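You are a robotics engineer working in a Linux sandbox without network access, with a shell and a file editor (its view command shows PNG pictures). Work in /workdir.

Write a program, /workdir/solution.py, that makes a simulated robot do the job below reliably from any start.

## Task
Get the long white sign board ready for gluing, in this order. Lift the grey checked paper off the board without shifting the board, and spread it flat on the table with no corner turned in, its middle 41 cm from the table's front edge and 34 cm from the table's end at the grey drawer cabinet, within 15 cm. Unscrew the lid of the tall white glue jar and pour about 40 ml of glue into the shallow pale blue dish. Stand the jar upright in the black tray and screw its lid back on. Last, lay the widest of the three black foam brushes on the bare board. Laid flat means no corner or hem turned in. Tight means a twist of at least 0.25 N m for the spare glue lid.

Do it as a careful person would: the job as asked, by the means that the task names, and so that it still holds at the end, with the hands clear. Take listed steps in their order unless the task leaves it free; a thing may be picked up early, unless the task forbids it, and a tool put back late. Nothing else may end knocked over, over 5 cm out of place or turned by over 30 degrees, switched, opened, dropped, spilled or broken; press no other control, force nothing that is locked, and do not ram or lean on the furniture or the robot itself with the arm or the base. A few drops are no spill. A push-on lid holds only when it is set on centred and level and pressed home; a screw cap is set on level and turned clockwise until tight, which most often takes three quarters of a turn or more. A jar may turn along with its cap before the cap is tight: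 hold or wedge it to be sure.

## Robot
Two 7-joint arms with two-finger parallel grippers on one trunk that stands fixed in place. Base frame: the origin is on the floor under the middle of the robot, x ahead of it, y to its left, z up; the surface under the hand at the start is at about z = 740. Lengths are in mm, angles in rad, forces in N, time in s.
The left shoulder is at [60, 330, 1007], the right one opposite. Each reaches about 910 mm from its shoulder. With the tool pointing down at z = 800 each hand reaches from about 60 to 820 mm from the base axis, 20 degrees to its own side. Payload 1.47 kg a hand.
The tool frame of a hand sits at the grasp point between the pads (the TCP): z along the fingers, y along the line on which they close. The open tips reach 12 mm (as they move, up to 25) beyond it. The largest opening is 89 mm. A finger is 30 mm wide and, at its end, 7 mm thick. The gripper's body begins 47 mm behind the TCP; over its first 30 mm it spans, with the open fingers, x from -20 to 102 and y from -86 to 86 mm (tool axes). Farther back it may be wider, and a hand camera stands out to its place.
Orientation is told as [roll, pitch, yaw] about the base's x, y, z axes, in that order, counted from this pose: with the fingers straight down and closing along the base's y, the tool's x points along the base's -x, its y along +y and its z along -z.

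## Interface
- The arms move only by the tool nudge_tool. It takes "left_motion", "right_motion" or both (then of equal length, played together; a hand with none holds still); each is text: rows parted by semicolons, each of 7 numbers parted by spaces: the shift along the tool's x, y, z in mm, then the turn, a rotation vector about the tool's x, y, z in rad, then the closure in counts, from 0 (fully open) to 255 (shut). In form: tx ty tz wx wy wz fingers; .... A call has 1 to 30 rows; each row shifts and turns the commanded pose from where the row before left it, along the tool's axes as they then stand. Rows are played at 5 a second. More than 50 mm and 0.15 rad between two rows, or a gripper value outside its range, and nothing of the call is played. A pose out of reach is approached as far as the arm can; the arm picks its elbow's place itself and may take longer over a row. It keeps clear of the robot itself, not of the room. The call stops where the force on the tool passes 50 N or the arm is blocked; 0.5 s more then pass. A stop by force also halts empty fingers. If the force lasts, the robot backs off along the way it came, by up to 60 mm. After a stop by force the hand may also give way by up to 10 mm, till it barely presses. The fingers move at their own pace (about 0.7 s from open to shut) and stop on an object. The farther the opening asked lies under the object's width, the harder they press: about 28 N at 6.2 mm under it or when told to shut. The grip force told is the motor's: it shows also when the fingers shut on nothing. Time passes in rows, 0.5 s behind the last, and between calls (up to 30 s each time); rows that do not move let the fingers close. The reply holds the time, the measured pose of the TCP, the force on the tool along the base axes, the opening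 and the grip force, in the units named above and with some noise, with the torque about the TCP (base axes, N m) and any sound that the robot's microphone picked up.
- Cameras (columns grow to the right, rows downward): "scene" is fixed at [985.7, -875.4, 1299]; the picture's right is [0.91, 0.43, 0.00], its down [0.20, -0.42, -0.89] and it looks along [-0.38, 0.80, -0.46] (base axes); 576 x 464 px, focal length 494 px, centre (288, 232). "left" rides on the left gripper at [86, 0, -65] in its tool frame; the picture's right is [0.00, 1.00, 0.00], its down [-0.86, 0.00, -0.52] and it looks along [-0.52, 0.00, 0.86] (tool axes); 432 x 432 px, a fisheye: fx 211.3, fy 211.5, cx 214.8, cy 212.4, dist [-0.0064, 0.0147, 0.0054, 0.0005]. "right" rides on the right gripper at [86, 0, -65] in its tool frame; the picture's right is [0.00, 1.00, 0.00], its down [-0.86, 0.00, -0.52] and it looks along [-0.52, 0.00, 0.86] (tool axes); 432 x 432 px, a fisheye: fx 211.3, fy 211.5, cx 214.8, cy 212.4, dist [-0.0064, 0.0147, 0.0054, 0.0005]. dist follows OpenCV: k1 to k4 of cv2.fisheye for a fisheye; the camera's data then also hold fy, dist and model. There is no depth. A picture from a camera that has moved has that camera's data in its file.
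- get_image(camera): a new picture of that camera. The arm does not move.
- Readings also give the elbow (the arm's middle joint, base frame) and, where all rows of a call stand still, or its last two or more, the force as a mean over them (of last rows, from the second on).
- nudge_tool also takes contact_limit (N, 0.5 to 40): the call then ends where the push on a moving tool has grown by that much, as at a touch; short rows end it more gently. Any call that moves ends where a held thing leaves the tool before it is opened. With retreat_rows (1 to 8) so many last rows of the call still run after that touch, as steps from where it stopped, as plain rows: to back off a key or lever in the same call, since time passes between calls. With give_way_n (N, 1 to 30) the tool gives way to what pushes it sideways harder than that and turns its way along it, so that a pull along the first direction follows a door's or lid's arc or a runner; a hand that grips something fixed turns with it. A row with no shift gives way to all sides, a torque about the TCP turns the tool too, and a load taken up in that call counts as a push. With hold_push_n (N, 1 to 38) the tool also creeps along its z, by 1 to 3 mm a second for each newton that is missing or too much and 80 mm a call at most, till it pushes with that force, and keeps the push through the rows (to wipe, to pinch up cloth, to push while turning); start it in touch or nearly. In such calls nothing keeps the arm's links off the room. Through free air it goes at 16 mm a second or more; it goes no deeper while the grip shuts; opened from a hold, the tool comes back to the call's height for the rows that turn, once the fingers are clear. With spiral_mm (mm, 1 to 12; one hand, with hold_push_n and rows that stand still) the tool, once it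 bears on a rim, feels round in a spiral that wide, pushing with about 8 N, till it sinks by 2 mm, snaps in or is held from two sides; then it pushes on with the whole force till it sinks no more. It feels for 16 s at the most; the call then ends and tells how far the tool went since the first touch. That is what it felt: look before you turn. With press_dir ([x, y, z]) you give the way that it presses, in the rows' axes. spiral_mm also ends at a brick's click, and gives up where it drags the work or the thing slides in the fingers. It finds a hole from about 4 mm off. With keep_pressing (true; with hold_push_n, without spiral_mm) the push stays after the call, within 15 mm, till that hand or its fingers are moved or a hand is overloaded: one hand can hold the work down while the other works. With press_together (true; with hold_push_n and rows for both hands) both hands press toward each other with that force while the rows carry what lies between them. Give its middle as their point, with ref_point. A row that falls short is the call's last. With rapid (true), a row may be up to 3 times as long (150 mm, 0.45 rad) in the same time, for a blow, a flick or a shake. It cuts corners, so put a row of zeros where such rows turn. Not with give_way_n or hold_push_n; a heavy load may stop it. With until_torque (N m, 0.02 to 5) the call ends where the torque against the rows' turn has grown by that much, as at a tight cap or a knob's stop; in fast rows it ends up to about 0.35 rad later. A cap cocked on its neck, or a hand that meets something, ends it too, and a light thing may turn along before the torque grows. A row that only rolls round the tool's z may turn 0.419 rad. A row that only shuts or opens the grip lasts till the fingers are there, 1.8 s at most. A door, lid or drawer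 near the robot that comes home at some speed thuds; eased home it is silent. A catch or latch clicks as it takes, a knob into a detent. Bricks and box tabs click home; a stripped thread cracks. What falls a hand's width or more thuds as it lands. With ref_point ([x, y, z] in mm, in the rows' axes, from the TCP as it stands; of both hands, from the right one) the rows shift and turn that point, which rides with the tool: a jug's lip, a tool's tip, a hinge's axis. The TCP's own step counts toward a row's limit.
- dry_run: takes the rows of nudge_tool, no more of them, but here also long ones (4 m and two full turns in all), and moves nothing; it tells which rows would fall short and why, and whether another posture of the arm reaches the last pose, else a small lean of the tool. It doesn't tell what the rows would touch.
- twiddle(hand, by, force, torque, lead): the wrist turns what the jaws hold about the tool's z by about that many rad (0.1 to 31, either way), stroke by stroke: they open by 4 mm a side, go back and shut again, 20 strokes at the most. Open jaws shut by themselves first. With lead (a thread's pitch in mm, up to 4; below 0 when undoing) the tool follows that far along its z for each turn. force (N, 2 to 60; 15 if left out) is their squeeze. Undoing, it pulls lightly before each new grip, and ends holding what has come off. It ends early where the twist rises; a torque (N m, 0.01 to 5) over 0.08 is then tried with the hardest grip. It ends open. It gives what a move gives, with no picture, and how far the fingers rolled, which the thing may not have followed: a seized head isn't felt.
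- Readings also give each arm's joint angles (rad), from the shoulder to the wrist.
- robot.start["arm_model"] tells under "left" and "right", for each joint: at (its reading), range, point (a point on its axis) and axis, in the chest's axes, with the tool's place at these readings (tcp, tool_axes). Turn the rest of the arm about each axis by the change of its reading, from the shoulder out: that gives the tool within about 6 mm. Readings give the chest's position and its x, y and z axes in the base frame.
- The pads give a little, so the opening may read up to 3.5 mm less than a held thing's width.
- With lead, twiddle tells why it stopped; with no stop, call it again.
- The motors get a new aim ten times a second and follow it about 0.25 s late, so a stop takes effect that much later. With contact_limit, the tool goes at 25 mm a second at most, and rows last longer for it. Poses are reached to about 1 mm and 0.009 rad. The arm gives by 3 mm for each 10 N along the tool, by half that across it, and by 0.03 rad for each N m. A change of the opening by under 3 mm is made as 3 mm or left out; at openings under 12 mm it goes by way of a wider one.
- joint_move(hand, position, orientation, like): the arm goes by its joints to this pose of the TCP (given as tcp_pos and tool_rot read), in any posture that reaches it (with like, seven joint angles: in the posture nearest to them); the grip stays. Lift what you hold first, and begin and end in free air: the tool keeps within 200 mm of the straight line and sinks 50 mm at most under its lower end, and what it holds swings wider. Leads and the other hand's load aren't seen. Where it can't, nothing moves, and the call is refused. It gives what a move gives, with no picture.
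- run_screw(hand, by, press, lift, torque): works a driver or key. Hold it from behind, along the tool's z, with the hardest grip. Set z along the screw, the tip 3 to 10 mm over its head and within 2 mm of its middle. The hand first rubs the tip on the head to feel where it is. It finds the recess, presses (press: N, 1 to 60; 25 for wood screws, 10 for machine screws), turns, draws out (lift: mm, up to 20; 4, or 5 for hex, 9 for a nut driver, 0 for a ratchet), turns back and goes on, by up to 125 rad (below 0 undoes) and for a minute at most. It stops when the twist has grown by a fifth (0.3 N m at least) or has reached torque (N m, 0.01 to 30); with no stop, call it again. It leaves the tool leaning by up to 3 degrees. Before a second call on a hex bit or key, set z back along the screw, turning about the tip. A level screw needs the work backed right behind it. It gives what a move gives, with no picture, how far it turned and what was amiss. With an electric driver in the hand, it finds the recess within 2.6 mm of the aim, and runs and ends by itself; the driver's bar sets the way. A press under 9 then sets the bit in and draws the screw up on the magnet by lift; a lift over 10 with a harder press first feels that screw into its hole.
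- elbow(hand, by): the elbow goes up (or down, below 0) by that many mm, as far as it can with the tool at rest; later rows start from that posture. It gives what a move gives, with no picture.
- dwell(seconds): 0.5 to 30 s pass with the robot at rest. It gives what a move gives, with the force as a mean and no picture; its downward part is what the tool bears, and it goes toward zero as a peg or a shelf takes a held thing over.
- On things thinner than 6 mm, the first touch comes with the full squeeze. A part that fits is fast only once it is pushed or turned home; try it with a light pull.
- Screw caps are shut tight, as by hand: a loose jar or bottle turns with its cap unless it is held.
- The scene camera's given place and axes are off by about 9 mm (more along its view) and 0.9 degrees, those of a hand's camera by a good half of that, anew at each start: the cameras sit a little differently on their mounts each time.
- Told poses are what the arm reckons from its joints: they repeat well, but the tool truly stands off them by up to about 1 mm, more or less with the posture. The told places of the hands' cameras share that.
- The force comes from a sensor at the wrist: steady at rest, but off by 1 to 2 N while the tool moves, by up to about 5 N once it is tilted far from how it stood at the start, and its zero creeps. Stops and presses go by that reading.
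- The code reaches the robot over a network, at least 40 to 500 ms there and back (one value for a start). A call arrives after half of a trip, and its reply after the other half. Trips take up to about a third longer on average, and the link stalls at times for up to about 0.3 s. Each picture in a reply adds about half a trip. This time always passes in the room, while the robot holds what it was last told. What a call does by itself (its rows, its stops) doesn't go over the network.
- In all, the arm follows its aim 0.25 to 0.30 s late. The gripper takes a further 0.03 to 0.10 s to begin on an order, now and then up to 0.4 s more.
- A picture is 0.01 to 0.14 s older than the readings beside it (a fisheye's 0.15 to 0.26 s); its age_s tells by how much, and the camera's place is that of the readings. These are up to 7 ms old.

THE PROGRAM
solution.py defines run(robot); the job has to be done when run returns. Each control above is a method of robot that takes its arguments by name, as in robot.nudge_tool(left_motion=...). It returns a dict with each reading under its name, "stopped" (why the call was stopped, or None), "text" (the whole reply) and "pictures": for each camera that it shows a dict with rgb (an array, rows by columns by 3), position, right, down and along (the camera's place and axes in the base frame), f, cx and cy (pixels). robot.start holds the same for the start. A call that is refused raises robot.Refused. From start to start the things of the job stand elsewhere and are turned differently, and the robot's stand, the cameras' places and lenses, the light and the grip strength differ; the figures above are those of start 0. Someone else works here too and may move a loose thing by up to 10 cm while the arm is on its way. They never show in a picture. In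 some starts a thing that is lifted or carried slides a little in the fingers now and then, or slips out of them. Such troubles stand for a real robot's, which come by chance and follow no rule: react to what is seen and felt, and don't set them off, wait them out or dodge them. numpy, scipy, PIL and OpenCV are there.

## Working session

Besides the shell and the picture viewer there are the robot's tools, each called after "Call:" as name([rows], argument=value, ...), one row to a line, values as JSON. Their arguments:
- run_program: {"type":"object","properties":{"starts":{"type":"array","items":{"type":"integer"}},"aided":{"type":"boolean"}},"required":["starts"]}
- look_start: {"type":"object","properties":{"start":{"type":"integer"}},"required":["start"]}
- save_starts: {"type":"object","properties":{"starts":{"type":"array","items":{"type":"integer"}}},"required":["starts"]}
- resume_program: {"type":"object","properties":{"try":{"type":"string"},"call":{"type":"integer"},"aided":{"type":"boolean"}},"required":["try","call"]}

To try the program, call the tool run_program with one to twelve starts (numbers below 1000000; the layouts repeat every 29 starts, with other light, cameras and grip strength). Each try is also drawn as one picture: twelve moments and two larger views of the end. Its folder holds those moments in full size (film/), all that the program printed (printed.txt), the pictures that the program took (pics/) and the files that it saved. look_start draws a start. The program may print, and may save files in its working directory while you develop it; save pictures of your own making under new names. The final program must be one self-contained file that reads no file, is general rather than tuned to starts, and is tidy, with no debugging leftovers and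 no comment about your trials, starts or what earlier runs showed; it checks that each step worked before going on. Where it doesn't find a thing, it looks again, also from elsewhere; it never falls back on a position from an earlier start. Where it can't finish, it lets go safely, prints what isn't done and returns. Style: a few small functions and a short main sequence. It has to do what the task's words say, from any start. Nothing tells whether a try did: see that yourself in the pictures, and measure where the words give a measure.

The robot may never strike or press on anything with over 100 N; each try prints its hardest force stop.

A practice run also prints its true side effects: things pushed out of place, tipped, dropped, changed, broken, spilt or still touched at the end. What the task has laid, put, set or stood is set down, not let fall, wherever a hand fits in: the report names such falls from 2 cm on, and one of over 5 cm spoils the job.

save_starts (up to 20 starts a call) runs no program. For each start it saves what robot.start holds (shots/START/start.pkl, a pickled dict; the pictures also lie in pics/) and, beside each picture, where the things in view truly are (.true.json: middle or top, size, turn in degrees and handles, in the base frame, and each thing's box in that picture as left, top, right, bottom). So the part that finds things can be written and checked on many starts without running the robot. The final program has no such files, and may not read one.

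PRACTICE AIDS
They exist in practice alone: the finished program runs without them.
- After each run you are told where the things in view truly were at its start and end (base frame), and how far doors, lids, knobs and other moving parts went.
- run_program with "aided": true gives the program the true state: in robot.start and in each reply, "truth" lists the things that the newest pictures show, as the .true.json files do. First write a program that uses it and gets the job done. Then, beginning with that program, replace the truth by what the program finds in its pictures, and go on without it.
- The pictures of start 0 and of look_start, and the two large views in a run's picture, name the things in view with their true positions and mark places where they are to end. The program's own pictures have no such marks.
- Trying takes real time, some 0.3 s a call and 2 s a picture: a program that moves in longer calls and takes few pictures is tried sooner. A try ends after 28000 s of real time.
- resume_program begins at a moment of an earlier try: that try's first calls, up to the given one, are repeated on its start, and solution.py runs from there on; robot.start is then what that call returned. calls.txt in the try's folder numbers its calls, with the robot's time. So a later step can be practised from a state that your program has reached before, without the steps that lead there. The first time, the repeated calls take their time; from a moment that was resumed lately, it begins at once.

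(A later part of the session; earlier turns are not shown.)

```bash
cd /workdir; mkdir -p dev v; cat > dev/summ.py <<'E'
import json,sys,pickle,glob
import numpy as np
def truth(s):
    T={}
    for c in ['scene','left','right']:
        for t in json.load(open(f'shots/{s}/pics/000_{c}.true.json'))['things']:
            k=t['name']+('_top' if 'top' in t else '')
            T[k]=t
    return T
if __name__=='__main__':
  for s in range(40):
    T=truth(s); d=pickle.load(open(f'shots/{s}/start.pkl','rb'))
    def g(n):
        t=T.get(n)
        if t is None: return 'None'
        c=t.get('centre',t.get('top'))
        return '(%d,%d,%d|%s)'%(*c,t.get('yaw'))
    print(s,'paper',g('long gingham paper'),'board',g('long sign board'),'goal',g('left of the table_top'),'jar',g('spare glue jar'),'dish',g('glue dish'),'tray',g('black drip tray'),'brush',g('wide foam brush'))
  for s in range(40):
    T=truth(s); d=pickle.load(open(f'shots/{s}/start.pkl','rb'))
    print(s,d['left_tcp_pos'],d['right_tcp_pos'],d['left_tool_rot'],d['right_tool_rot'],d['chest position'],d['scene']['position'] if 'scene' in d else d['pictures']['scene']['position'],[ (k, T[k].get('size')) for k in ['spare glue jar','spare glue lid','glue dish','black drip tray','long sign board','wide foam brush'] if k in T])
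  names={}
  for s in range(40):
    for k in truth(s): names[k]=names.get(k,0)+1
  print(names)
E
python3 dev/summ.py
```

```text
0 paper (736,-119,745|None) board (822,-104,742|-80.0) goal (635,170,740|-90.0) jar (439,-299,788|153.0) dish (480,-60,757|-90.0) tray (342,-48,748|-18.0) brush (422,-481,746|18.0)
1 paper (1006,-165,745|None) board (919,-167,742|92.0) goal (635,120,740|-90.0) jar (379,-195,788|172.0) dish (480,-110,757|-90.0) tray (262,-322,748|-2.0) brush (320,-523,746|-168.0)
2 paper (761,-10,745|None) board (841,-45,742|-113.0) goal (635,270,740|-90.0) jar (410,-292,788|-97.0) dish (480,40,757|-90.0) tray (286,18,748|3.0) brush (446,-445,746|100.0)
3 paper (1015,-273,745|None) board (929,-285,742|99.0) goal (635,70,740|-90.0) jar (309,-142,788|-96.0) dish (480,-160,757|-90.0) tray (310,-272,748|0.0) brush (395,-385,746|-71.0)
4 paper (759,-92,745|None) board (836,-133,742|-118.0) goal (635,170,740|-90.0) jar (464,-221,788|-168.0) dish (480,-60,757|-90.0) tray (314,-246,748|169.0) brush (434,-456,746|107.0)
5 paper (959,-229,745|None) board (872,-232,742|92.0) goal (685,120,740|-90.0) jar (455,-218,788|2.0) dish (530,-110,757|-90.0) tray (357,-175,748|2.0) brush (397,-421,746|-23.0)
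6 paper (830,181,745|None) board (917,188,742|-85.0) goal (635,470,740|-90.0) jar (425,-94,788|165.0) dish (480,240,757|-90.0) tray (336,237,748|-6.0) brush (359,1,746|-151.0)
7 paper (850,338,745|None) board (937,331,742|-94.0) goal (635,570,740|-90.0) jar (431,123,788|77.0) dish (480,340,757|-90.0) tray (310,205,748|179.0) brush (361,-14,746|-170.0)
8 paper (790,-242,745|None) board (874,-218,742|-74.0) goal (635,120,740|-90.0) jar (286,-401,788|132.0) dish (480,-110,757|-90.0) tray (368,-260,748|172.0) brush (372,-425,746|-106.0)
9 paper (943,-105,745|None) board (856,-113,742|96.0) goal (685,170,740|-90.0) jar (504,-180,788|81.0) dish (530,-60,757|-90.0) tray (342,-62,748|81.0) brush (416,-233,746|112.0)
10 paper (761,-142,745|None) board (848,-149,742|-94.0) goal (635,170,740|-90.0) jar (447,-239,788|57.0) dish (480,-60,757|-90.0) tray (307,-19,748|-180.0) brush (299,-450,746|-52.0)
11 paper (779,-177,745|None) board (865,-192,742|-99.0) goal (635,170,740|-90.0) jar (440,-385,788|-48.0) dish (480,-60,757|-90.0) tray (288,-5,748|-131.0) brush (464,-269,746|-150.0)
12 paper (816,-235,745|None) board (903,-234,742|-89.0) goal (635,70,740|-90.0) jar (248,-442,788|-40.0) dish (480,-160,757|-90.0) tray (305,-187,748|-71.0) brush (352,-292,746|176.0)
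13 paper (995,-139,745|None) board (912,-165,742|108.0) goal (635,170,740|-90.0) jar (336,-31,788|-16.0) dish (480,-60,757|-90.0) tray (409,-330,748|-8.0) brush (297,-506,746|-12.0)
14 paper (790,-66,745|None) board (872,-37,742|-70.0) goal (635,220,740|-90.0) jar (374,28,788|-53.0) dish (480,-10,757|-90.0) tray (270,-203,748|-5.0) brush (259,-554,746|44.0)
15 paper (767,-139,745|None) board (854,-148,742|-95.0) goal (635,170,740|-90.0) jar (289,-228,788|18.0) dish (480,-60,757|-90.0) tray (328,-12,748|92.0) brush (381,-340,746|54.0)
16 paper (853,40,745|None) board (852,-47,742|180.0) goal (635,170,740|-90.0) jar (289,-322,788|-108.0) dish (480,-60,757|-90.0) tray (287,-149,748|102.0) brush (465,-290,746|-163.0)
17 paper (833,-188,745|None) board (920,-192,742|-92.0) goal (635,170,740|-90.0) jar (433,-377,788|3.0) dish (480,-60,757|-90.0) tray (289,-150,748|88.0) brush (421,-179,746|-60.0)
18 paper (792,-175,745|None) board (876,-198,742|-104.0) goal (635,120,740|-90.0) jar (385,-457,788|-78.0) dish (480,-110,757|-90.0) tray (317,-193,748|-136.0) brush (315,-368,746|38.0)
19 paper (988,-175,745|None) board (901,-179,742|93.0) goal (685,170,740|-90.0) jar (357,-319,788|60.0) dish (530,-60,757|-90.0) tray (346,-30,748|87.0) brush (449,-366,746|-114.0)
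20 paper (822,-191,745|None) board (842,-106,742|-13.0) goal (635,120,740|-90.0) jar (276,-87,788|174.0) dish (480,-110,757|-90.0) tray (443,-379,748|162.0) brush (261,-430,745|144.0)
21 paper (772,-70,745|None) board (859,-78,742|-95.0) goal (635,170,740|-90.0) jar (474,-197,788|116.0) dish (480,-60,757|-90.0) tray (286,-116,748|-47.0) brush (403,-325,746|159.0)
22 paper (746,-179,745|None) board (833,-189,742|-96.0) goal (635,170,740|-90.0) jar (471,-339,788|-73.0) dish (480,-60,757|-90.0) tray (277,-247,748|180.0) brush (427,-415,746|-16.0)
23 paper (705,-235,745|None) board (792,-232,742|-87.0) goal (635,170,740|-90.0) jar (456,-172,788|-123.0) dish (480,-60,757|-90.0) tray (324,-31,748|-133.0) brush (314,-370,746|-50.0)
24 paper (870,-154,745|None) board (952,-124,742|-70.0) goal (635,170,740|-90.0) jar (459,-258,788|-177.0) dish (480,-60,757|-90.0) tray (304,-93,748|152.0) brush (461,-431,746|149.0)
25 paper (956,-121,745|None) board (876,-155,742|114.0) goal (635,120,740|-90.0) jar (355,-71,788|-42.0) dish (480,-110,757|-90.0) tray (272,-265,748|8.0) brush (462,-594,746|144.0)
26 paper (968,-78,745|None) board (881,-79,742|91.0) goal (635,170,740|-90.0) jar (255,-200,788|61.0) dish (480,-60,757|-90.0) tray (336,42,748|177.0) brush (408,-384,746|89.0)
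27 paper (801,-137,745|None) board (888,-144,742|-94.0) goal (635,220,740|-90.0) jar (339,34,788|-177.0) dish (480,-10,757|-90.0) tray (448,-266,748|163.0) brush (353,-434,746|104.0)
28 paper (794,-31,745|None) board (881,-26,742|-86.0) goal (635,220,740|-90.0) jar (455,-228,788|164.0) dish (480,-10,757|-90.0) tray (312,-36,748|96.0) brush (280,-482,746|134.0)
29 paper (736,-119,745|None) board (822,-104,742|-80.0) goal (635,170,740|-90.0) jar (439,-299,788|153.0) dish (480,-60,757|-90.0) tray (342,-48,748|-18.0) brush (422,-481,746|18.0)
30 paper (1006,-165,745|None) board (919,-167,742|92.0) goal (635,120,740|-90.0) jar (379,-195,788|172.0) dish (480,-110,757|-90.0) tray (262,-322,748|-2.0) brush (320,-523,746|-168.0)
31 paper (761,-10,745|None) board (841,-45,742|-113.0) goal (635,270,740|-90.0) jar (410,-292,788|-97.0) dish (480,40,757|-90.0) tray (286,18,748|3.0) brush (446,-445,746|100.0)
32 paper (1015,-273,745|None) board (929,-285,742|99.0) goal (635,70,740|-90.0) jar (309,-142,788|-96.0) dish (480,-160,757|-90.0) tray (310,-272,748|0.0) brush (395,-385,746|-71.0)
33 paper (759,-92,745|None) board (836,-133,742|-118.0) goal (635,170,740|-90.0) jar (464,-221,788|-168.0) dish (480,-60,757|-90.0) tray (314,-246,748|169.0) brush (434,-456,746|107.0)
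34 paper (959,-229,745|None) board (872,-232,742|92.0) goal (685,120,740|-90.0) jar (455,-218,788|2.0) dish (530,-110,757|-90.0) tray (357,-175,748|2.0) brush (397,-421,746|-23.0)
35 paper (830,181,745|None) board (917,188,742|-85.0) goal (635,470,740|-90.0) jar (425,-94,788|165.0) dish (480,240,757|-90.0) tray (336,236,748|-6.0) brush (359,1,746|-151.0)
36 paper (850,338,745|None) board (937,331,742|-94.0) goal (635,570,740|-90.0) jar (431,123,788|77.0) dish (480,340,757|-90.0) tray (310,205,748|179.0) brush (361,-14,746|-170.0)
37 paper (790,-242,745|None) board (874,-218,742|-74.0) goal (635,120,740|-90.0) jar (286,-401,788|132.0) dish (480,-110,757|-90.0) tray (368,-260,748|172.0) brush (372,-425,746|-106.0)
38 paper (943,-105,745|None) board (856,-113,742|96.0) goal (685,170,740|-90.0) jar (504,-180,788|81.0) dish (530,-60,757|-90.0) tray (342,-62,748|81.0) brush (416,-233,746|112.0)
39 paper (761,-142,745|None) board (848,-149,742|-94.0) goal (635,170,740|-90.0) jar (447,-239,788|57.0) dish (480,-60,757|-90.0) tray (307,-19,748|-180.0) brush (299,-450,746|-52.0)
0 [454.9, 85.7, 1015.6] [436.8, -411.1, 1071.1] [0.0, 0.0, 0.0] [-0.002, 0.0, 0.0] [0.2, 0.1, 1007.0] [ 985.7 -875.4 1299. ] [('spare glue jar', [56.0, 56.0, 96.0]), ('spare glue lid', [51.0, 50.0, 15.0]), ('glue dish', [104.0, 101.0, 33.0]), ('black drip tray', [99.0, 153.0, 16.0]), ('long sign board', [150.0, 480.0, 5.0]), ('wide foam brush', [103.0, 10.0, 10.0])]
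1 [462.4, 21.1, 1109.2] [363.4, -286.3, 1082.0] [0.0, 0.0, 0.0] [0.0, 0.0, 0.0] [-0.0, -0.0, 1007.1] [ 407.7  822.8 1151.6] [('spare glue jar', [56.0, 56.0, 96.0]), ('spare glue lid', [51.0, 50.0, 15.0]), ('glue dish', [104.0, 101.0, 33.0]), ('black drip tray', [99.0, 153.0, 16.0]), ('long sign board', [150.0, 480.0, 5.0]), ('wide foam brush', [103.0, 10.0, 10.0])]
2 [385.1, 69.2, 1101.1] [407.1, -220.4, 1076.7] [0.0, 0.003, 0.002] [0.0, -0.002, 0.0] [0.1, -0.1, 1007.0] [ 596.2  870.2 1275. ] [('spare glue jar', [56.0, 56.0, 96.0]), ('spare glue lid', [51.0, 50.0, 15.0]), ('glue dish', [104.0, 101.0, 33.0]), ('black drip tray', [99.0, 153.0, 16.0]), ('long sign board', [150.0, 480.0, 5.0]), ('wide foam brush', [103.0, 10.0, 10.0])]
3 [457.0, 72.4, 1026.2] [442.3, -463.7, 1009.7] [0.0, 0.0, -0.002] [0.0, 0.0, 0.0] [0.1, 0.1, 1007.1] [  735.4 -1129.1  1303.5] [('spare glue jar', [56.0, 56.0, 96.0]), ('spare glue lid', [51.0, 50.0, 15.0]), ('glue dish', [104.0, 101.0, 33.0]), ('black drip tray', [99.0, 153.0, 16.0]), ('long sign board', [150.0, 480.0, 5.0]), ('wide foam brush', [103.0, 10.0, 10.0])]
4 [388.2, 50.5, 1083.2] [405.6, -348.1, 1063.3] [0.0, 0.0, 0.0] [0.0, -0.002, 0.0] [0.1, -0.1, 1006.7] [ 821.  -974.4 1251.6] [('spare glue jar', [56.0, 56.0, 96.0]), ('spare glue lid', [51.0, 50.0, 15.0]), ('glue dish', [104.0, 101.0, 33.0]), ('black drip tray', [99.0, 153.0, 16.0]), ('long sign board', [150.0, 480.0, 5.0]), ('wide foam brush', [103.0, 10.0, 10.0])]
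5 [454.0, 90.5, 1044.9] [365.2, -285.2, 1094.5] [0.0, 0.0, 0.0] [0.0, 0.0, -0.003] [0.1, -0.1, 1007.1] [ 149.2 -826.  1303.4] [('spare glue jar', [56.0, 56.0, 96.0]), ('spare glue lid', [51.0, 50.0, 15.0]), ('glue dish', [104.0, 101.0, 33.0]), ('black drip tray', [99.0, 153.0, 16.0]), ('long sign board', [150.0, 480.0, 5.0]), ('wide foam brush', [103.0, 10.0, 10.0])]
6 [425.1, 323.2, 1040.8] [461.6, -27.8, 1106.5] [-0.001, -0.002, 0.0] [0.0, 0.0, 0.002] [-0.1, -0.0, 1007.0] [  22.6 1063.9 1109.1] [('spare glue jar', [56.0, 56.0, 96.0]), ('spare glue lid', [51.0, 50.0, 15.0]), ('glue dish', [104.0, 101.0, 33.0]), ('black drip tray', [99.0, 153.0, 16.0]), ('long sign board', [150.0, 480.0, 5.0]), ('wide foam brush', [103.0, 10.0, 10.0])]
7 [402.9, 498.3, 1041.7] [462.2, 18.9, 1024.6] [0.0, 0.0, 0.0] [0.0, 0.0, 0.0] [0.1, -0.0, 1006.9] [ 422.1 1327.8 1079.4] [('spare glue jar', [56.0, 56.0, 96.0]), ('spare glue lid', [51.0, 50.0, 15.0]), ('glue dish', [104.0, 101.0, 33.0]), ('black drip tray', [99.0, 153.0, 16.0]), ('long sign board', [150.0, 480.0, 5.0]), ('wide foam brush', [103.0, 10.0, 10.0])]
8 [507.8, 21.9, 1010.6] [460.7, -445.5, 1027.7] [0.002, 0.0, 0.002] [0.0, 0.0, 0.0] [-0.0, 0.0, 1007.2] [ 645.3  916.5 1231.6] [('spare glue jar', [56.0, 56.0, 96.0]), ('spare glue lid', [51.0, 50.0, 15.0]), ('glue dish', [104.0, 101.0, 33.0]), ('black drip tray', [99.0, 153.0, 16.0]), ('long sign board', [150.0, 480.0, 5.0]), ('wide foam brush', [103.0, 10.0, 10.0])]
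9 [385.4, 68.2, 1056.1] [395.2, -240.6, 1054.2] [0.0, 0.0, -0.002] [0.002, -0.002, -0.002] [-0.0, -0.1, 1006.8] [1075.   881.8 1075.9] [('spare glue jar', [56.0, 56.0, 96.0]), ('spare glue lid', [51.0, 50.0, 15.0]), ('glue dish', [104.0, 101.0, 33.0]), ('black drip tray', [99.0, 153.0, 16.0]), ('long sign board', [150.0, 480.0, 5.0]), ('wide foam brush', [103.0, 10.0, 10.0])]
10 [493.2, 91.8, 1051.7] [418.6, -332.6, 1023.9] [0.0, 0.0, 0.0] [0.0, 0.0, 0.0] [-0.0, -0.2, 1007.0] [1128.2  742.8 1241. ] [('spare glue jar', [56.0, 56.0, 96.0]), ('spare glue lid', [51.0, 50.0, 15.0]), ('glue dish', [104.0, 101.0, 33.0]), ('black drip tray', [99.0, 153.0, 16.0]), ('long sign board', [150.0, 480.0, 5.0]), ('wide foam brush', [103.0, 10.0, 10.0])]
11 [502.1, 92.9, 1039.3] [443.5, -364.9, 1049.9] [0.002, -0.002, 0.002] [-0.002, 0.0, 0.0] [0.0, -0.2, 1007.0] [ 214.4  772.  1292.3] [('spare glue jar', [56.0, 56.0, 96.0]), ('spare glue lid', [51.0, 50.0, 15.0]), ('glue dish', [104.0, 101.0, 33.0]), ('black drip tray', [99.0, 153.0, 16.0]), ('long sign board', [150.0, 480.0, 5.0]), ('wide foam brush', [103.0, 10.0, 10.0])]
12 [458.9, -62.8, 982.9] [463.3, -471.3, 1108.5] [0.0, 0.0, 0.0] [0.0, 0.0, 0.0] [-0.1, -0.1, 1007.0] [ 778.9  826.7 1348.7] [('spare glue jar', [56.0, 56.0, 96.0]), ('spare glue lid', [51.0, 50.0, 15.0]), ('glue dish', [104.0, 101.0, 33.0]), ('black drip tray', [99.0, 153.0, 16.0]), ('long sign board', [150.0, 480.0, 5.0]), ('wide foam brush', [103.0, 10.0, 10.0])]
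13 [459.3, 58.1, 1019.5] [424.0, -301.6, 1033.3] [0.0, 0.0, 0.0] [0.0, -0.002, 0.0] [-0.0, 0.1, 1006.9] [ 958.2 1196.1 1334.2] [('spare glue jar', [56.0, 56.0, 96.0]), ('spare glue lid', [51.0, 50.0, 15.0]), ('glue dish', [104.0, 101.0, 33.0]), ('black drip tray', [99.0, 153.0, 16.0]), ('long sign board', [150.0, 480.0, 5.0]), ('wide foam brush', [103.0, 10.0, 10.0])]
14 [380.9, 92.9, 1091.8] [347.2, -180.2, 1106.8] [0.0, -0.002, 0.0] [-0.002, 0.0, 0.0] [0.0, 0.0, 1006.9] [ 959.4  880.9 1172.9] [('spare glue jar', [56.0, 56.0, 96.0]), ('spare glue lid', [51.0, 50.0, 15.0]), ('glue dish', [104.0, 101.0, 33.0]), ('black drip tray', [99.0, 153.0, 16.0]), ('long sign board', [150.0, 480.0, 5.0]), ('wide foam brush', [103.0, 10.0, 10.0])]
15 [446.8, 118.9, 1053.4] [492.4, -345.9, 1031.8] [-0.002, 0.0, -0.001] [0.0, 0.0, 0.0] [0.1, 0.0, 1006.9] [1096.1  784.2 1310.3] [('spare glue jar', [56.0, 56.0, 96.0]), ('spare glue lid', [51.0, 50.0, 15.0]), ('glue dish', [104.0, 101.0, 33.0]), ('black drip tray', [99.0, 153.0, 16.0]), ('long sign board', [150.0, 480.0, 5.0]), ('wide foam brush', [103.0, 10.0, 10.0])]
16 [462.1, 31.2, 983.0] [389.1, -345.7, 1099.8] [0.0, -0.002, 0.0] [0.0, 0.0, 0.0] [0.1, 0.0, 1007.0] [ 883.7  870.2 1127.2] [('spare glue jar', [56.0, 56.0, 96.0]), ('spare glue lid', [51.0, 50.0, 15.0]), ('glue dish', [104.0, 101.0, 33.0]), ('black drip tray', [99.0, 153.0, 16.0]), ('long sign board', [150.0, 480.0, 5.0]), ('wide foam brush', [103.0, 10.0, 10.0])]
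17 [385.4, 72.3, 1072.3] [451.8, -307.5, 1033.4] [0.0, 0.0, 0.0] [0.0, -0.002, 0.0] [-0.0, 0.1, 1006.9] [1119.2  828.3 1201.7] [('spare glue jar', [56.0, 56.0, 96.0]), ('spare glue lid', [51.0, 50.0, 15.0]), ('glue dish', [104.0, 101.0, 33.0]), ('black drip tray', [99.0, 153.0, 16.0]), ('long sign board', [150.0, 480.0, 5.0]), ('wide foam brush', [103.0, 10.0, 10.0])]
18 [492.3, -9.4, 1030.1] [354.1, -432.0, 1112.7] [0.0, -0.002, 0.002] [0.0, -0.002, 0.0] [-0.0, -0.1, 1007.1] [ -95.9 -749.3 1163.1] [('spare glue jar', [56.0, 56.0, 96.0]), ('spare glue lid', [51.0, 50.0, 15.0]), ('glue dish', [104.0, 101.0, 33.0]), ('black drip tray', [99.0, 153.0, 16.0]), ('long sign board', [150.0, 480.0, 5.0]), ('wide foam brush', [103.0, 10.0, 10.0])]
19 [493.2, 23.2, 1034.8] [371.3, -276.1, 1092.3] [-0.002, 0.003, 0.0] [0.0, 0.0, 0.0] [-0.0, -0.0, 1007.1] [ 459.1  911.  1279.5] [('spare glue jar', [56.0, 56.0, 96.0]), ('spare glue lid', [51.0, 50.0, 15.0]), ('glue dish', [104.0, 101.0, 33.0]), ('black drip tray', [99.0, 153.0, 16.0]), ('long sign board', [150.0, 480.0, 5.0]), ('wide foam brush', [103.0, 10.0, 10.0])]
20 [451.1, 103.3, 1015.1] [433.7, -330.1, 1015.1] [0.002, 0.0, 0.0] [0.0, 0.0, 0.0] [0.2, 0.0, 1007.0] [ 856.3  770.2 1305.5] [('spare glue jar', [56.0, 56.0, 96.0]), ('spare glue lid', [51.0, 50.0, 15.0]), ('glue dish', [104.0, 101.0, 33.0]), ('black drip tray', [99.0, 153.0, 16.0]), ('long sign board', [150.0, 480.0, 5.0]), ('wide foam brush', [103.0, 10.0, 10.0])]
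21 [381.7, 86.2, 1105.0] [426.8, -249.0, 1061.0] [0.0, 0.0, 0.0] [0.0, 0.0, 0.0] [-0.1, -0.1, 1006.9] [ 773.3  866.8 1294.8] [('spare glue jar', [56.0, 56.0, 96.0]), ('spare glue lid', [51.0, 50.0, 15.0]), ('glue dish', [104.0, 101.0, 33.0]), ('black drip tray', [99.0, 153.0, 16.0]), ('long sign board', [150.0, 480.0, 5.0]), ('wide foam brush', [103.0, 10.0, 10.0])]
22 [390.3, 33.4, 1067.7] [416.5, -382.8, 1032.1] [0.0, 0.0, 0.0] [0.0, 0.0, 0.0] [0.0, -0.3, 1007.1] [ 310.4 -927.9 1153.9] [('spare glue jar', [56.0, 56.0, 96.0]), ('spare glue lid', [51.0, 50.0, 15.0]), ('glue dish', [104.0, 101.0, 33.0]), ('black drip tray', [99.0, 153.0, 16.0]), ('long sign board', [150.0, 480.0, 5.0]), ('wide foam brush', [103.0, 10.0, 10.0])]
23 [450.3, 108.9, 1031.9] [400.0, -232.2, 1043.2] [-0.002, -0.002, 0.0] [-0.002, -0.002, 0.0] [0.1, -0.1, 1007.1] [ 374.5  875.1 1112.6] [('spare glue jar', [56.0, 56.0, 96.0]), ('spare glue lid', [51.0, 50.0, 15.0]), ('glue dish', [104.0, 101.0, 33.0]), ('black drip tray', [99.0, 153.0, 16.0]), ('long sign board', [150.0, 480.0, 5.0]), ('wide foam brush', [103.0, 10.0, 10.0])]
24 [386.0, 67.2, 1062.1] [422.8, -268.2, 1038.0] [0.0, 0.0, 0.0] [0.0, 0.0, -0.002] [-0.0, -0.1, 1007.0] [  906.8 -1391.1  1322.5] [('spare glue jar', [56.0, 56.0, 96.0]), ('spare glue lid', [51.0, 50.0, 15.0]), ('glue dish', [104.0, 101.0, 33.0]), ('black drip tray', [99.0, 153.0, 16.0]), ('long sign board', [150.0, 480.0, 5.0]), ('wide foam brush', [103.0, 10.0, 10.0])]
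25 [454.2, 88.7, 1047.7] [380.5, -264.6, 1063.9] [0.0, 0.0, 0.0] [-0.002, 0.0, -0.004] [-0.1, 0.0, 1006.9] [  319.1 -1396.8  1407.4] [('spare glue jar', [56.0, 56.0, 96.0]), ('spare glue lid', [51.0, 50.0, 15.0]), ('glue dish', [104.0, 101.0, 33.0]), ('black drip tray', [99.0, 153.0, 16.0]), ('long sign board', [150.0, 480.0, 5.0]), ('wide foam brush', [103.0, 10.0, 10.0])]
26 [382.7, 84.8, 1067.4] [435.7, -349.6, 1063.3] [0.0, 0.002, 0.0] [0.0, 0.0, 0.0] [0.1, -0.2, 1007.0] [1079.8 -924.8 1143.2] [('spare glue jar', [56.0, 56.0, 96.0]), ('spare glue lid', [51.0, 50.0, 15.0]), ('glue dish', [104.0, 101.0, 33.0]), ('black drip tray', [99.0, 153.0, 16.0]), ('long sign board', [150.0, 480.0, 5.0]), ('wide foam brush', [103.0, 10.0, 10.0])]
27 [488.4, 111.8, 1042.0] [354.9, -165.4, 1096.2] [-0.002, -0.002, 0.002] [0.0, 0.0, 0.0] [0.1, -0.1, 1007.0] [ 799.4  928.9 1136.1] [('spare glue jar', [56.0, 56.0, 96.0]), ('spare glue lid', [51.0, 50.0, 15.0]), ('glue dish', [104.0, 101.0, 33.0]), ('black drip tray', [99.0, 153.0, 16.0]), ('long sign board', [150.0, 480.0, 5.0]), ('wide foam brush', [103.0, 10.0, 10.0])]
28 [380.6, 92.6, 1090.5] [423.5, -253.9, 1040.2] [0.0, 0.0, 0.0] [0.0, 0.002, -0.002] [-0.1, 0.0, 1006.9] [ 132.3  830.8 1080.2] [('spare glue jar', [56.0, 56.0, 96.0]), ('spare glue lid', [51.0, 50.0, 15.0]), ('glue dish', [104.0, 101.0, 33.0]), ('black drip tray', [99.0, 153.0, 16.0]), ('long sign board', [150.0, 480.0, 5.0]), ('wide foam brush', [103.0, 10.0, 10.0])]
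29 [390.1, 32.3, 1084.8] [440.5, -416.7, 1101.0] [0.0, 0.0, 0.0] [0.0, 0.0, 0.0] [0.0, -0.0, 1006.8] [ 558.5 -947.  1298.7] [('spare glue jar', [56.0, 56.0, 96.0]), ('spare glue lid', [51.0, 50.0, 15.0]), ('glue dish', [104.0, 101.0, 33.0]), ('black drip tray', [99.0, 153.0, 16.0]), ('long sign board', [150.0, 480.0, 5.0]), ('wide foam brush', [103.0, 10.0, 10.0])]
30 [388.2, 51.6, 1066.9] [371.7, -382.9, 1072.5] [0.0, 0.0, 0.0] [0.0, 0.0, 0.0] [0.0, 0.1, 1007.0] [ 1043.8 -1029.   1160.1] [('spare glue jar', [56.0, 56.0, 96.0]), ('spare glue lid', [51.0, 50.0, 15.0]), ('glue dish', [104.0, 101.0, 33.0]), ('black drip tray', [99.0, 153.0, 16.0]), ('long sign board', [150.0, 480.0, 5.0]), ('wide foam brush', [103.0, 10.0, 10.0])]
31 [386.0, 67.5, 1112.6] [367.9, -280.4, 1087.7] [0.0, 0.0, 0.0] [0.0, 0.0, 0.0] [-0.0, -0.1, 1007.2] [  90.2 -793.9 1195.3] [('spare glue jar', [56.0, 56.0, 96.0]), ('spare glue lid', [51.0, 50.0, 15.0]), ('glue dish', [104.0, 101.0, 33.0]), ('black drip tray', [99.0, 153.0, 16.0]), ('long sign board', [150.0, 480.0, 5.0]), ('wide foam brush', [103.0, 10.0, 10.0])]
32 [389.1, 39.4, 1050.5] [356.8, -295.1, 1107.8] [0.0, 0.0, 0.0] [0.0, -0.002, 0.0] [0.0, -0.0, 1007.0] [ -81.9 -913.  1110. ] [('spare glue jar', [56.0, 56.0, 96.0]), ('spare glue lid', [51.0, 50.0, 15.0]), ('glue dish', [104.0, 101.0, 33.0]), ('black drip tray', [99.0, 153.0, 16.0]), ('long sign board', [150.0, 480.0, 5.0]), ('wide foam brush', [103.0, 10.0, 10.0])]
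33 [382.6, 82.5, 1105.2] [493.2, -391.3, 1079.2] [0.0, 0.0, -0.002] [0.0, 0.0, 0.0] [0.1, 0.1, 1006.8] [1102.1  709.8 1208.1] [('spare glue jar', [56.0, 56.0, 96.0]), ('spare glue lid', [51.0, 50.0, 15.0]), ('glue dish', [104.0, 101.0, 33.0]), ('black drip tray', [99.0, 153.0, 16.0]), ('long sign board', [150.0, 480.0, 5.0]), ('wide foam brush', [103.0, 10.0, 10.0])]
34 [383.7, 79.9, 1073.4] [472.2, -337.2, 1006.5] [0.0, 0.0, 0.002] [0.0, 0.0, 0.0] [-0.1, 0.0, 1007.0] [ 792.2 1146.3 1416.7] [('spare glue jar', [56.0, 56.0, 96.0]), ('spare glue lid', [51.0, 50.0, 15.0]), ('glue dish', [104.0, 101.0, 33.0]), ('black drip tray', [99.0, 153.0, 16.0]), ('long sign board', [150.0, 480.0, 5.0]), ('wide foam brush', [103.0, 10.0, 10.0])]
35 [394.7, 360.8, 1062.9] [456.6, -78.1, 1005.2] [0.0, 0.002, 0.0] [0.002, 0.0, -0.002] [0.1, -0.3, 1007.1] [  73.  1085.3 1173.4] [('spare glue jar', [56.0, 56.0, 96.0]), ('spare glue lid', [51.0, 50.0, 15.0]), ('glue dish', [104.0, 101.0, 33.0]), ('black drip tray', [99.0, 153.0, 16.0]), ('long sign board', [150.0, 480.0, 5.0]), ('wide foam brush', [103.0, 10.0, 10.0])]
36 [346.6, 458.0, 1113.1] [461.9, -21.8, 1004.3] [0.0, 0.0, 0.0] [0.0, 0.0, 0.0] [0.2, -0.0, 1006.9] [ 195.8 1235.3 1075.6] [('spare glue jar', [56.0, 56.0, 96.0]), ('spare glue lid', [51.0, 50.0, 15.0]), ('glue dish', [104.0, 101.0, 33.0]), ('black drip tray', [99.0, 153.0, 16.0]), ('long sign board', [150.0, 480.0, 5.0]), ('wide foam brush', [103.0, 10.0, 10.0])]
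37 [389.4, -42.7, 1098.5] [396.8, -358.0, 1049.2] [-0.002, 0.0, 0.002] [-0.002, -0.002, -0.002] [-0.1, -0.0, 1007.0] [ 318.7  885.8 1214.6] [('spare glue jar', [56.0, 56.0, 96.0]), ('spare glue lid', [51.0, 50.0, 15.0]), ('glue dish', [104.0, 101.0, 33.0]), ('black drip tray', [99.0, 153.0, 16.0]), ('long sign board', [150.0, 480.0, 5.0]), ('wide foam brush', [103.0, 10.0, 10.0])]
38 [445.1, 127.1, 1022.9] [395.7, -239.6, 1075.9] [0.0, 0.0, 0.0] [0.0, 0.003, 0.002] [0.1, -0.1, 1007.1] [ 833.2 -866.4 1245.1] [('spare glue jar', [56.0, 56.0, 96.0]), ('spare glue lid', [51.0, 50.0, 15.0]), ('glue dish', [104.0, 101.0, 33.0]), ('black drip tray', [99.0, 153.0, 16.0]), ('long sign board', [150.0, 480.0, 5.0]), ('wide foam brush', [103.0, 10.0, 10.0])]
39 [390.4, 28.5, 1084.1] [428.5, -261.8, 1007.8] [0.0, 0.0, 0.0] [0.0, 0.0, -0.001] [-0.1, 0.2, 1006.9] [ 927.3 1218.9 1172. ] [('spare glue jar', [56.0, 56.0, 96.0]), ('spare glue lid', [51.0, 50.0, 15.0]), ('glue dish', [104.0, 101.0, 33.0]), ('black drip tray', [99.0, 153.0, 16.0]), ('long sign board', [150.0, 480.0, 5.0]), ('wide foam brush', [103.0, 10.0, 10.0])]
{'long gingham paper': 40, 'left of the table_top': 40, 'spare glue jar': 40, 'glue dish': 40, 'black drip tray_top': 40, 'wide foam brush': 40, 'long sign board': 40, 'spare glue lid': 40, 'black drip tray': 40, 'wide foam brush head': 39, 'house-shaped wooden box': 30, 'red house plaque': 30, 'black candle holder': 24, 'masking tape roll': 19, 'blue rag': 8, 'round foam dauber head': 11, 'short foam dauber head': 7}
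```

```bash
cd /workdir; cat > dev/mont.py <<'E'
import sys,cv2,numpy as np
def mont(files,out,cols,scale=1.0,labels=None):
    ims=[]
    for i,f in enumerate(files):
        im=cv2.imread(f) if isinstance(f,str) else f.copy()
        if scale!=1: im=cv2.resize(im,None,fx=scale,fy=scale,interpolation=cv2.INTER_CUBIC if scale>1 else cv2.INTER_AREA)
        if labels is not None: cv2.putText(im,str(labels[i]),(4,18),cv2.FONT_HERSHEY_SIMPLEX,0.6,(0,0,255),2)
        ims.append(im)
    h=max(i.shape[0] for i in ims); w=max(i.shape[1] for i in ims)
    rows=(len(ims)+cols-1)//cols
    M=np.zeros((rows*h,cols*w,3),np.uint8)
    for k,im in enumerate(ims):
        M[k//cols*h:k//cols*h+im.shape[0],k%cols*w:k%cols*w+im.shape[1]]=im
    cv2.imwrite(out,M)
if __name__=='__main__':
    out,cols,scale=sys.argv[1],int(sys.argv[2]),float(sys.argv[3])
    fs=sys.argv[4:]
    mont(fs,out,cols,scale,[f.replace('/pics','').replace('.png','')[-22:] for f in fs])
E
python3 dev/mont.py v/a.png 3 1 shots/{0,1,2,3,4,5,6,7,8}/pics/000_scene.png; python3 dev/mont.py v/b.png 1 2.5 shots/0/pics/000_scene.png
```

```text
(no output)
```

View /workdir/v/a.png

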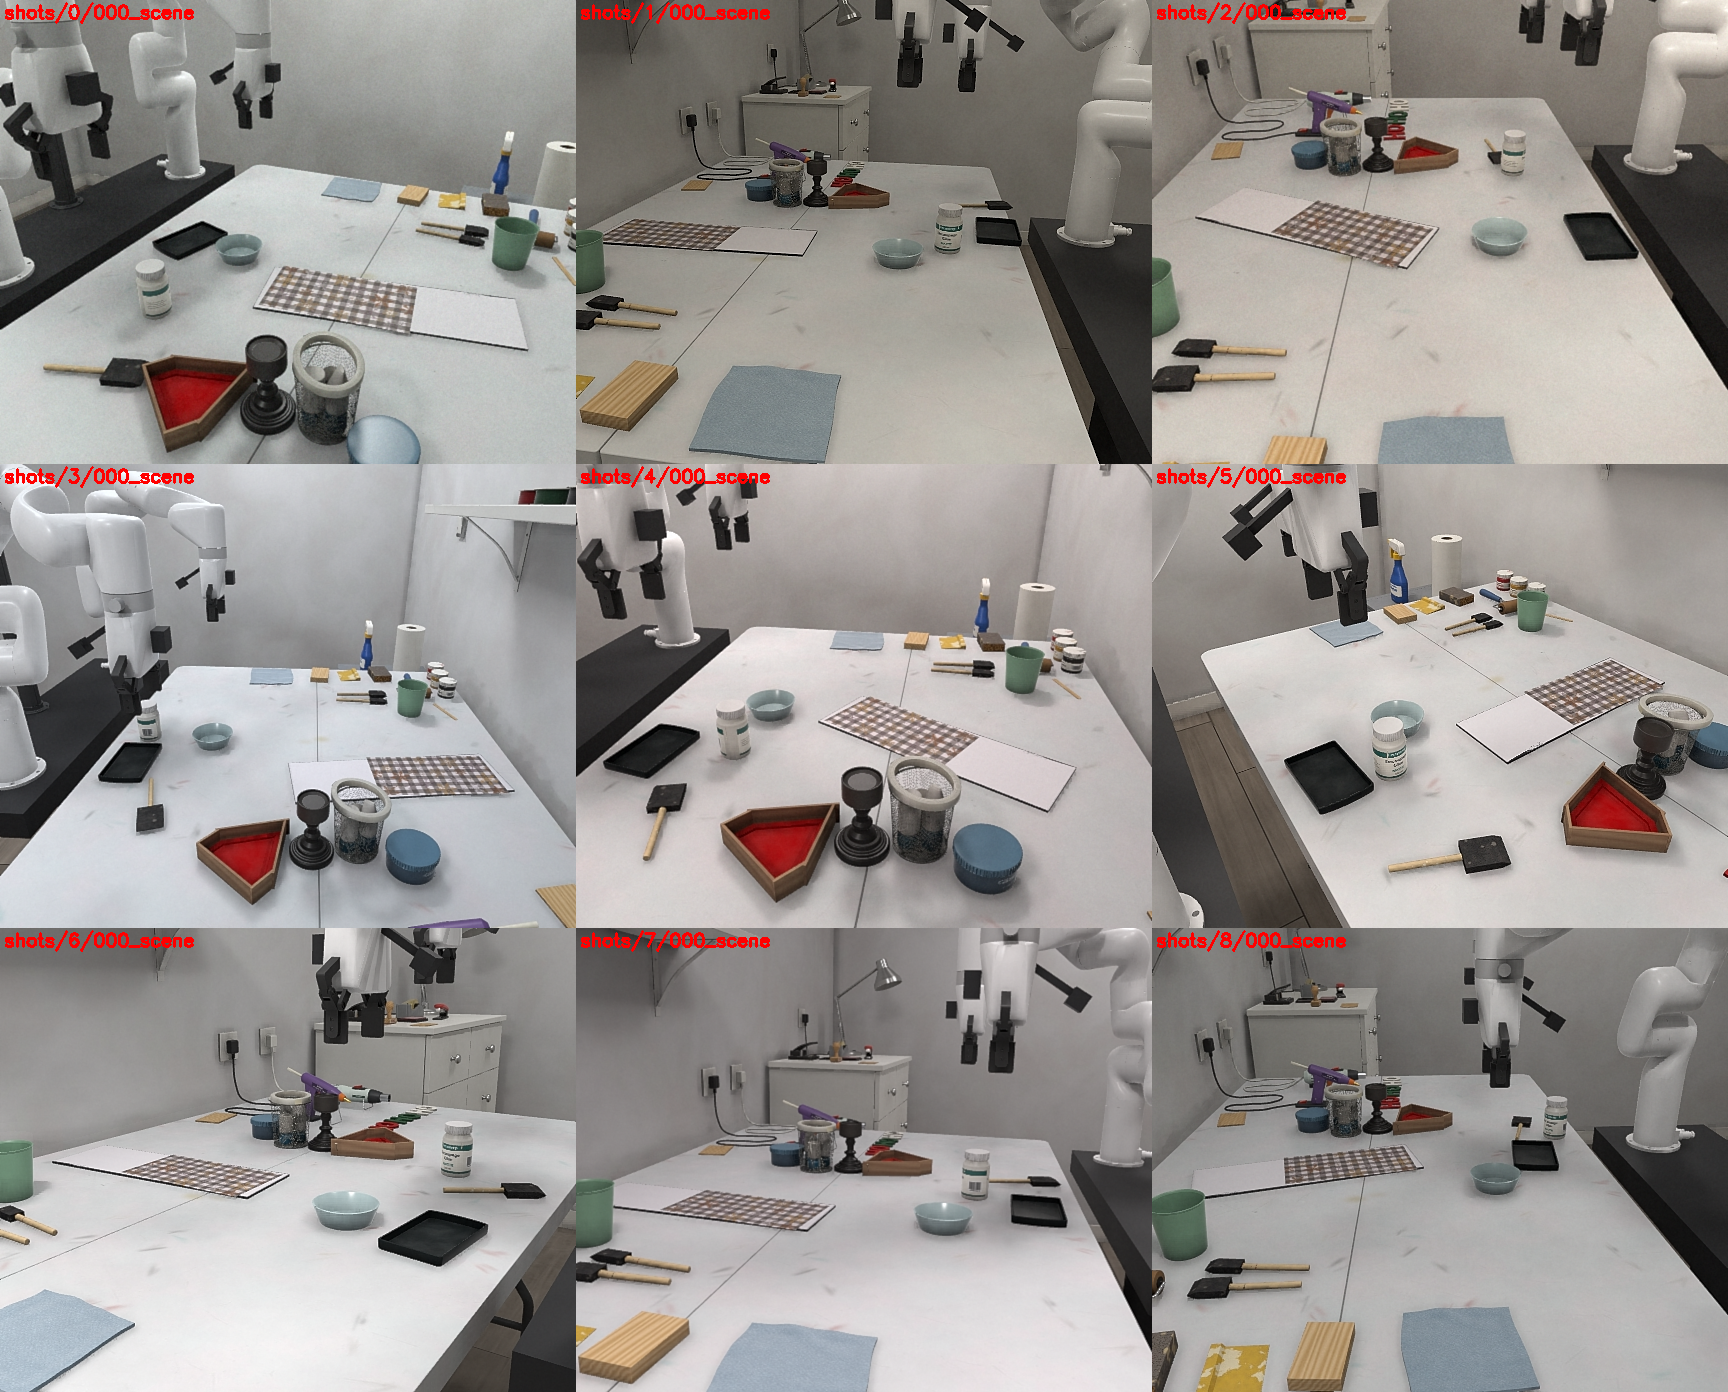

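View /workdir/v/b.png

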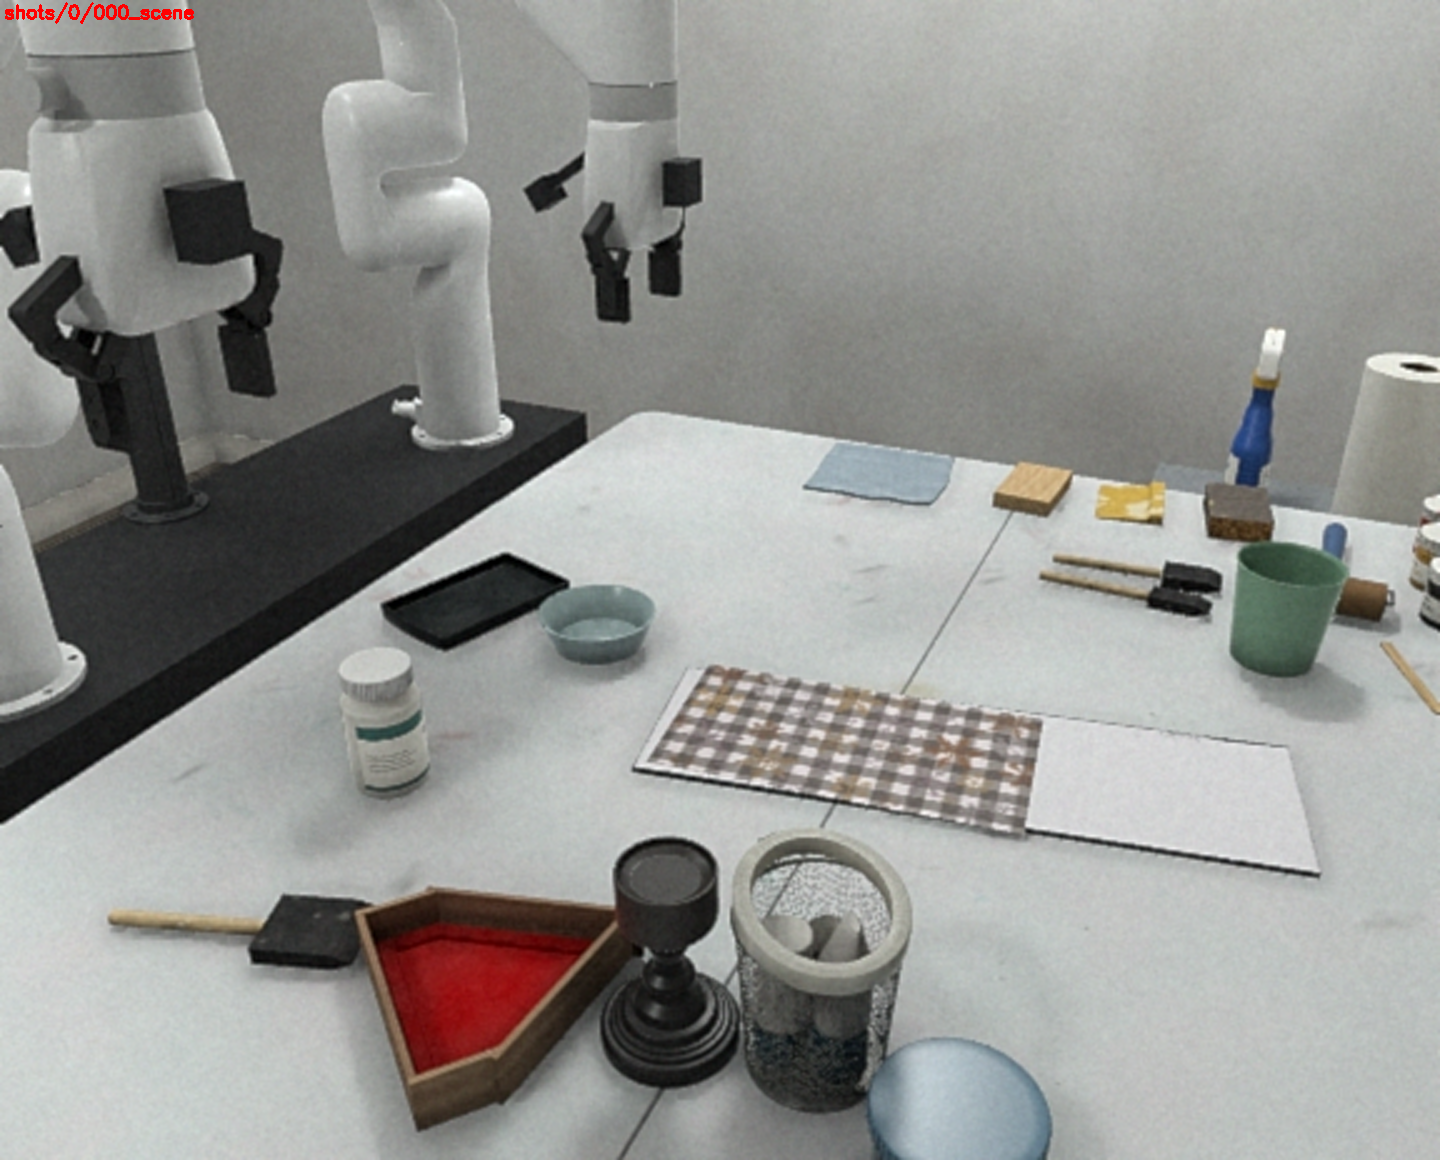

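```bash
cd /workdir; python3 dev/mont.py v/a.png 2 2 shots/0/pics/000_left.png shots/0/pics/000_right.png shots/3/pics/000_left.png shots/3/pics/000_right.png
```

```text
(no output)
```

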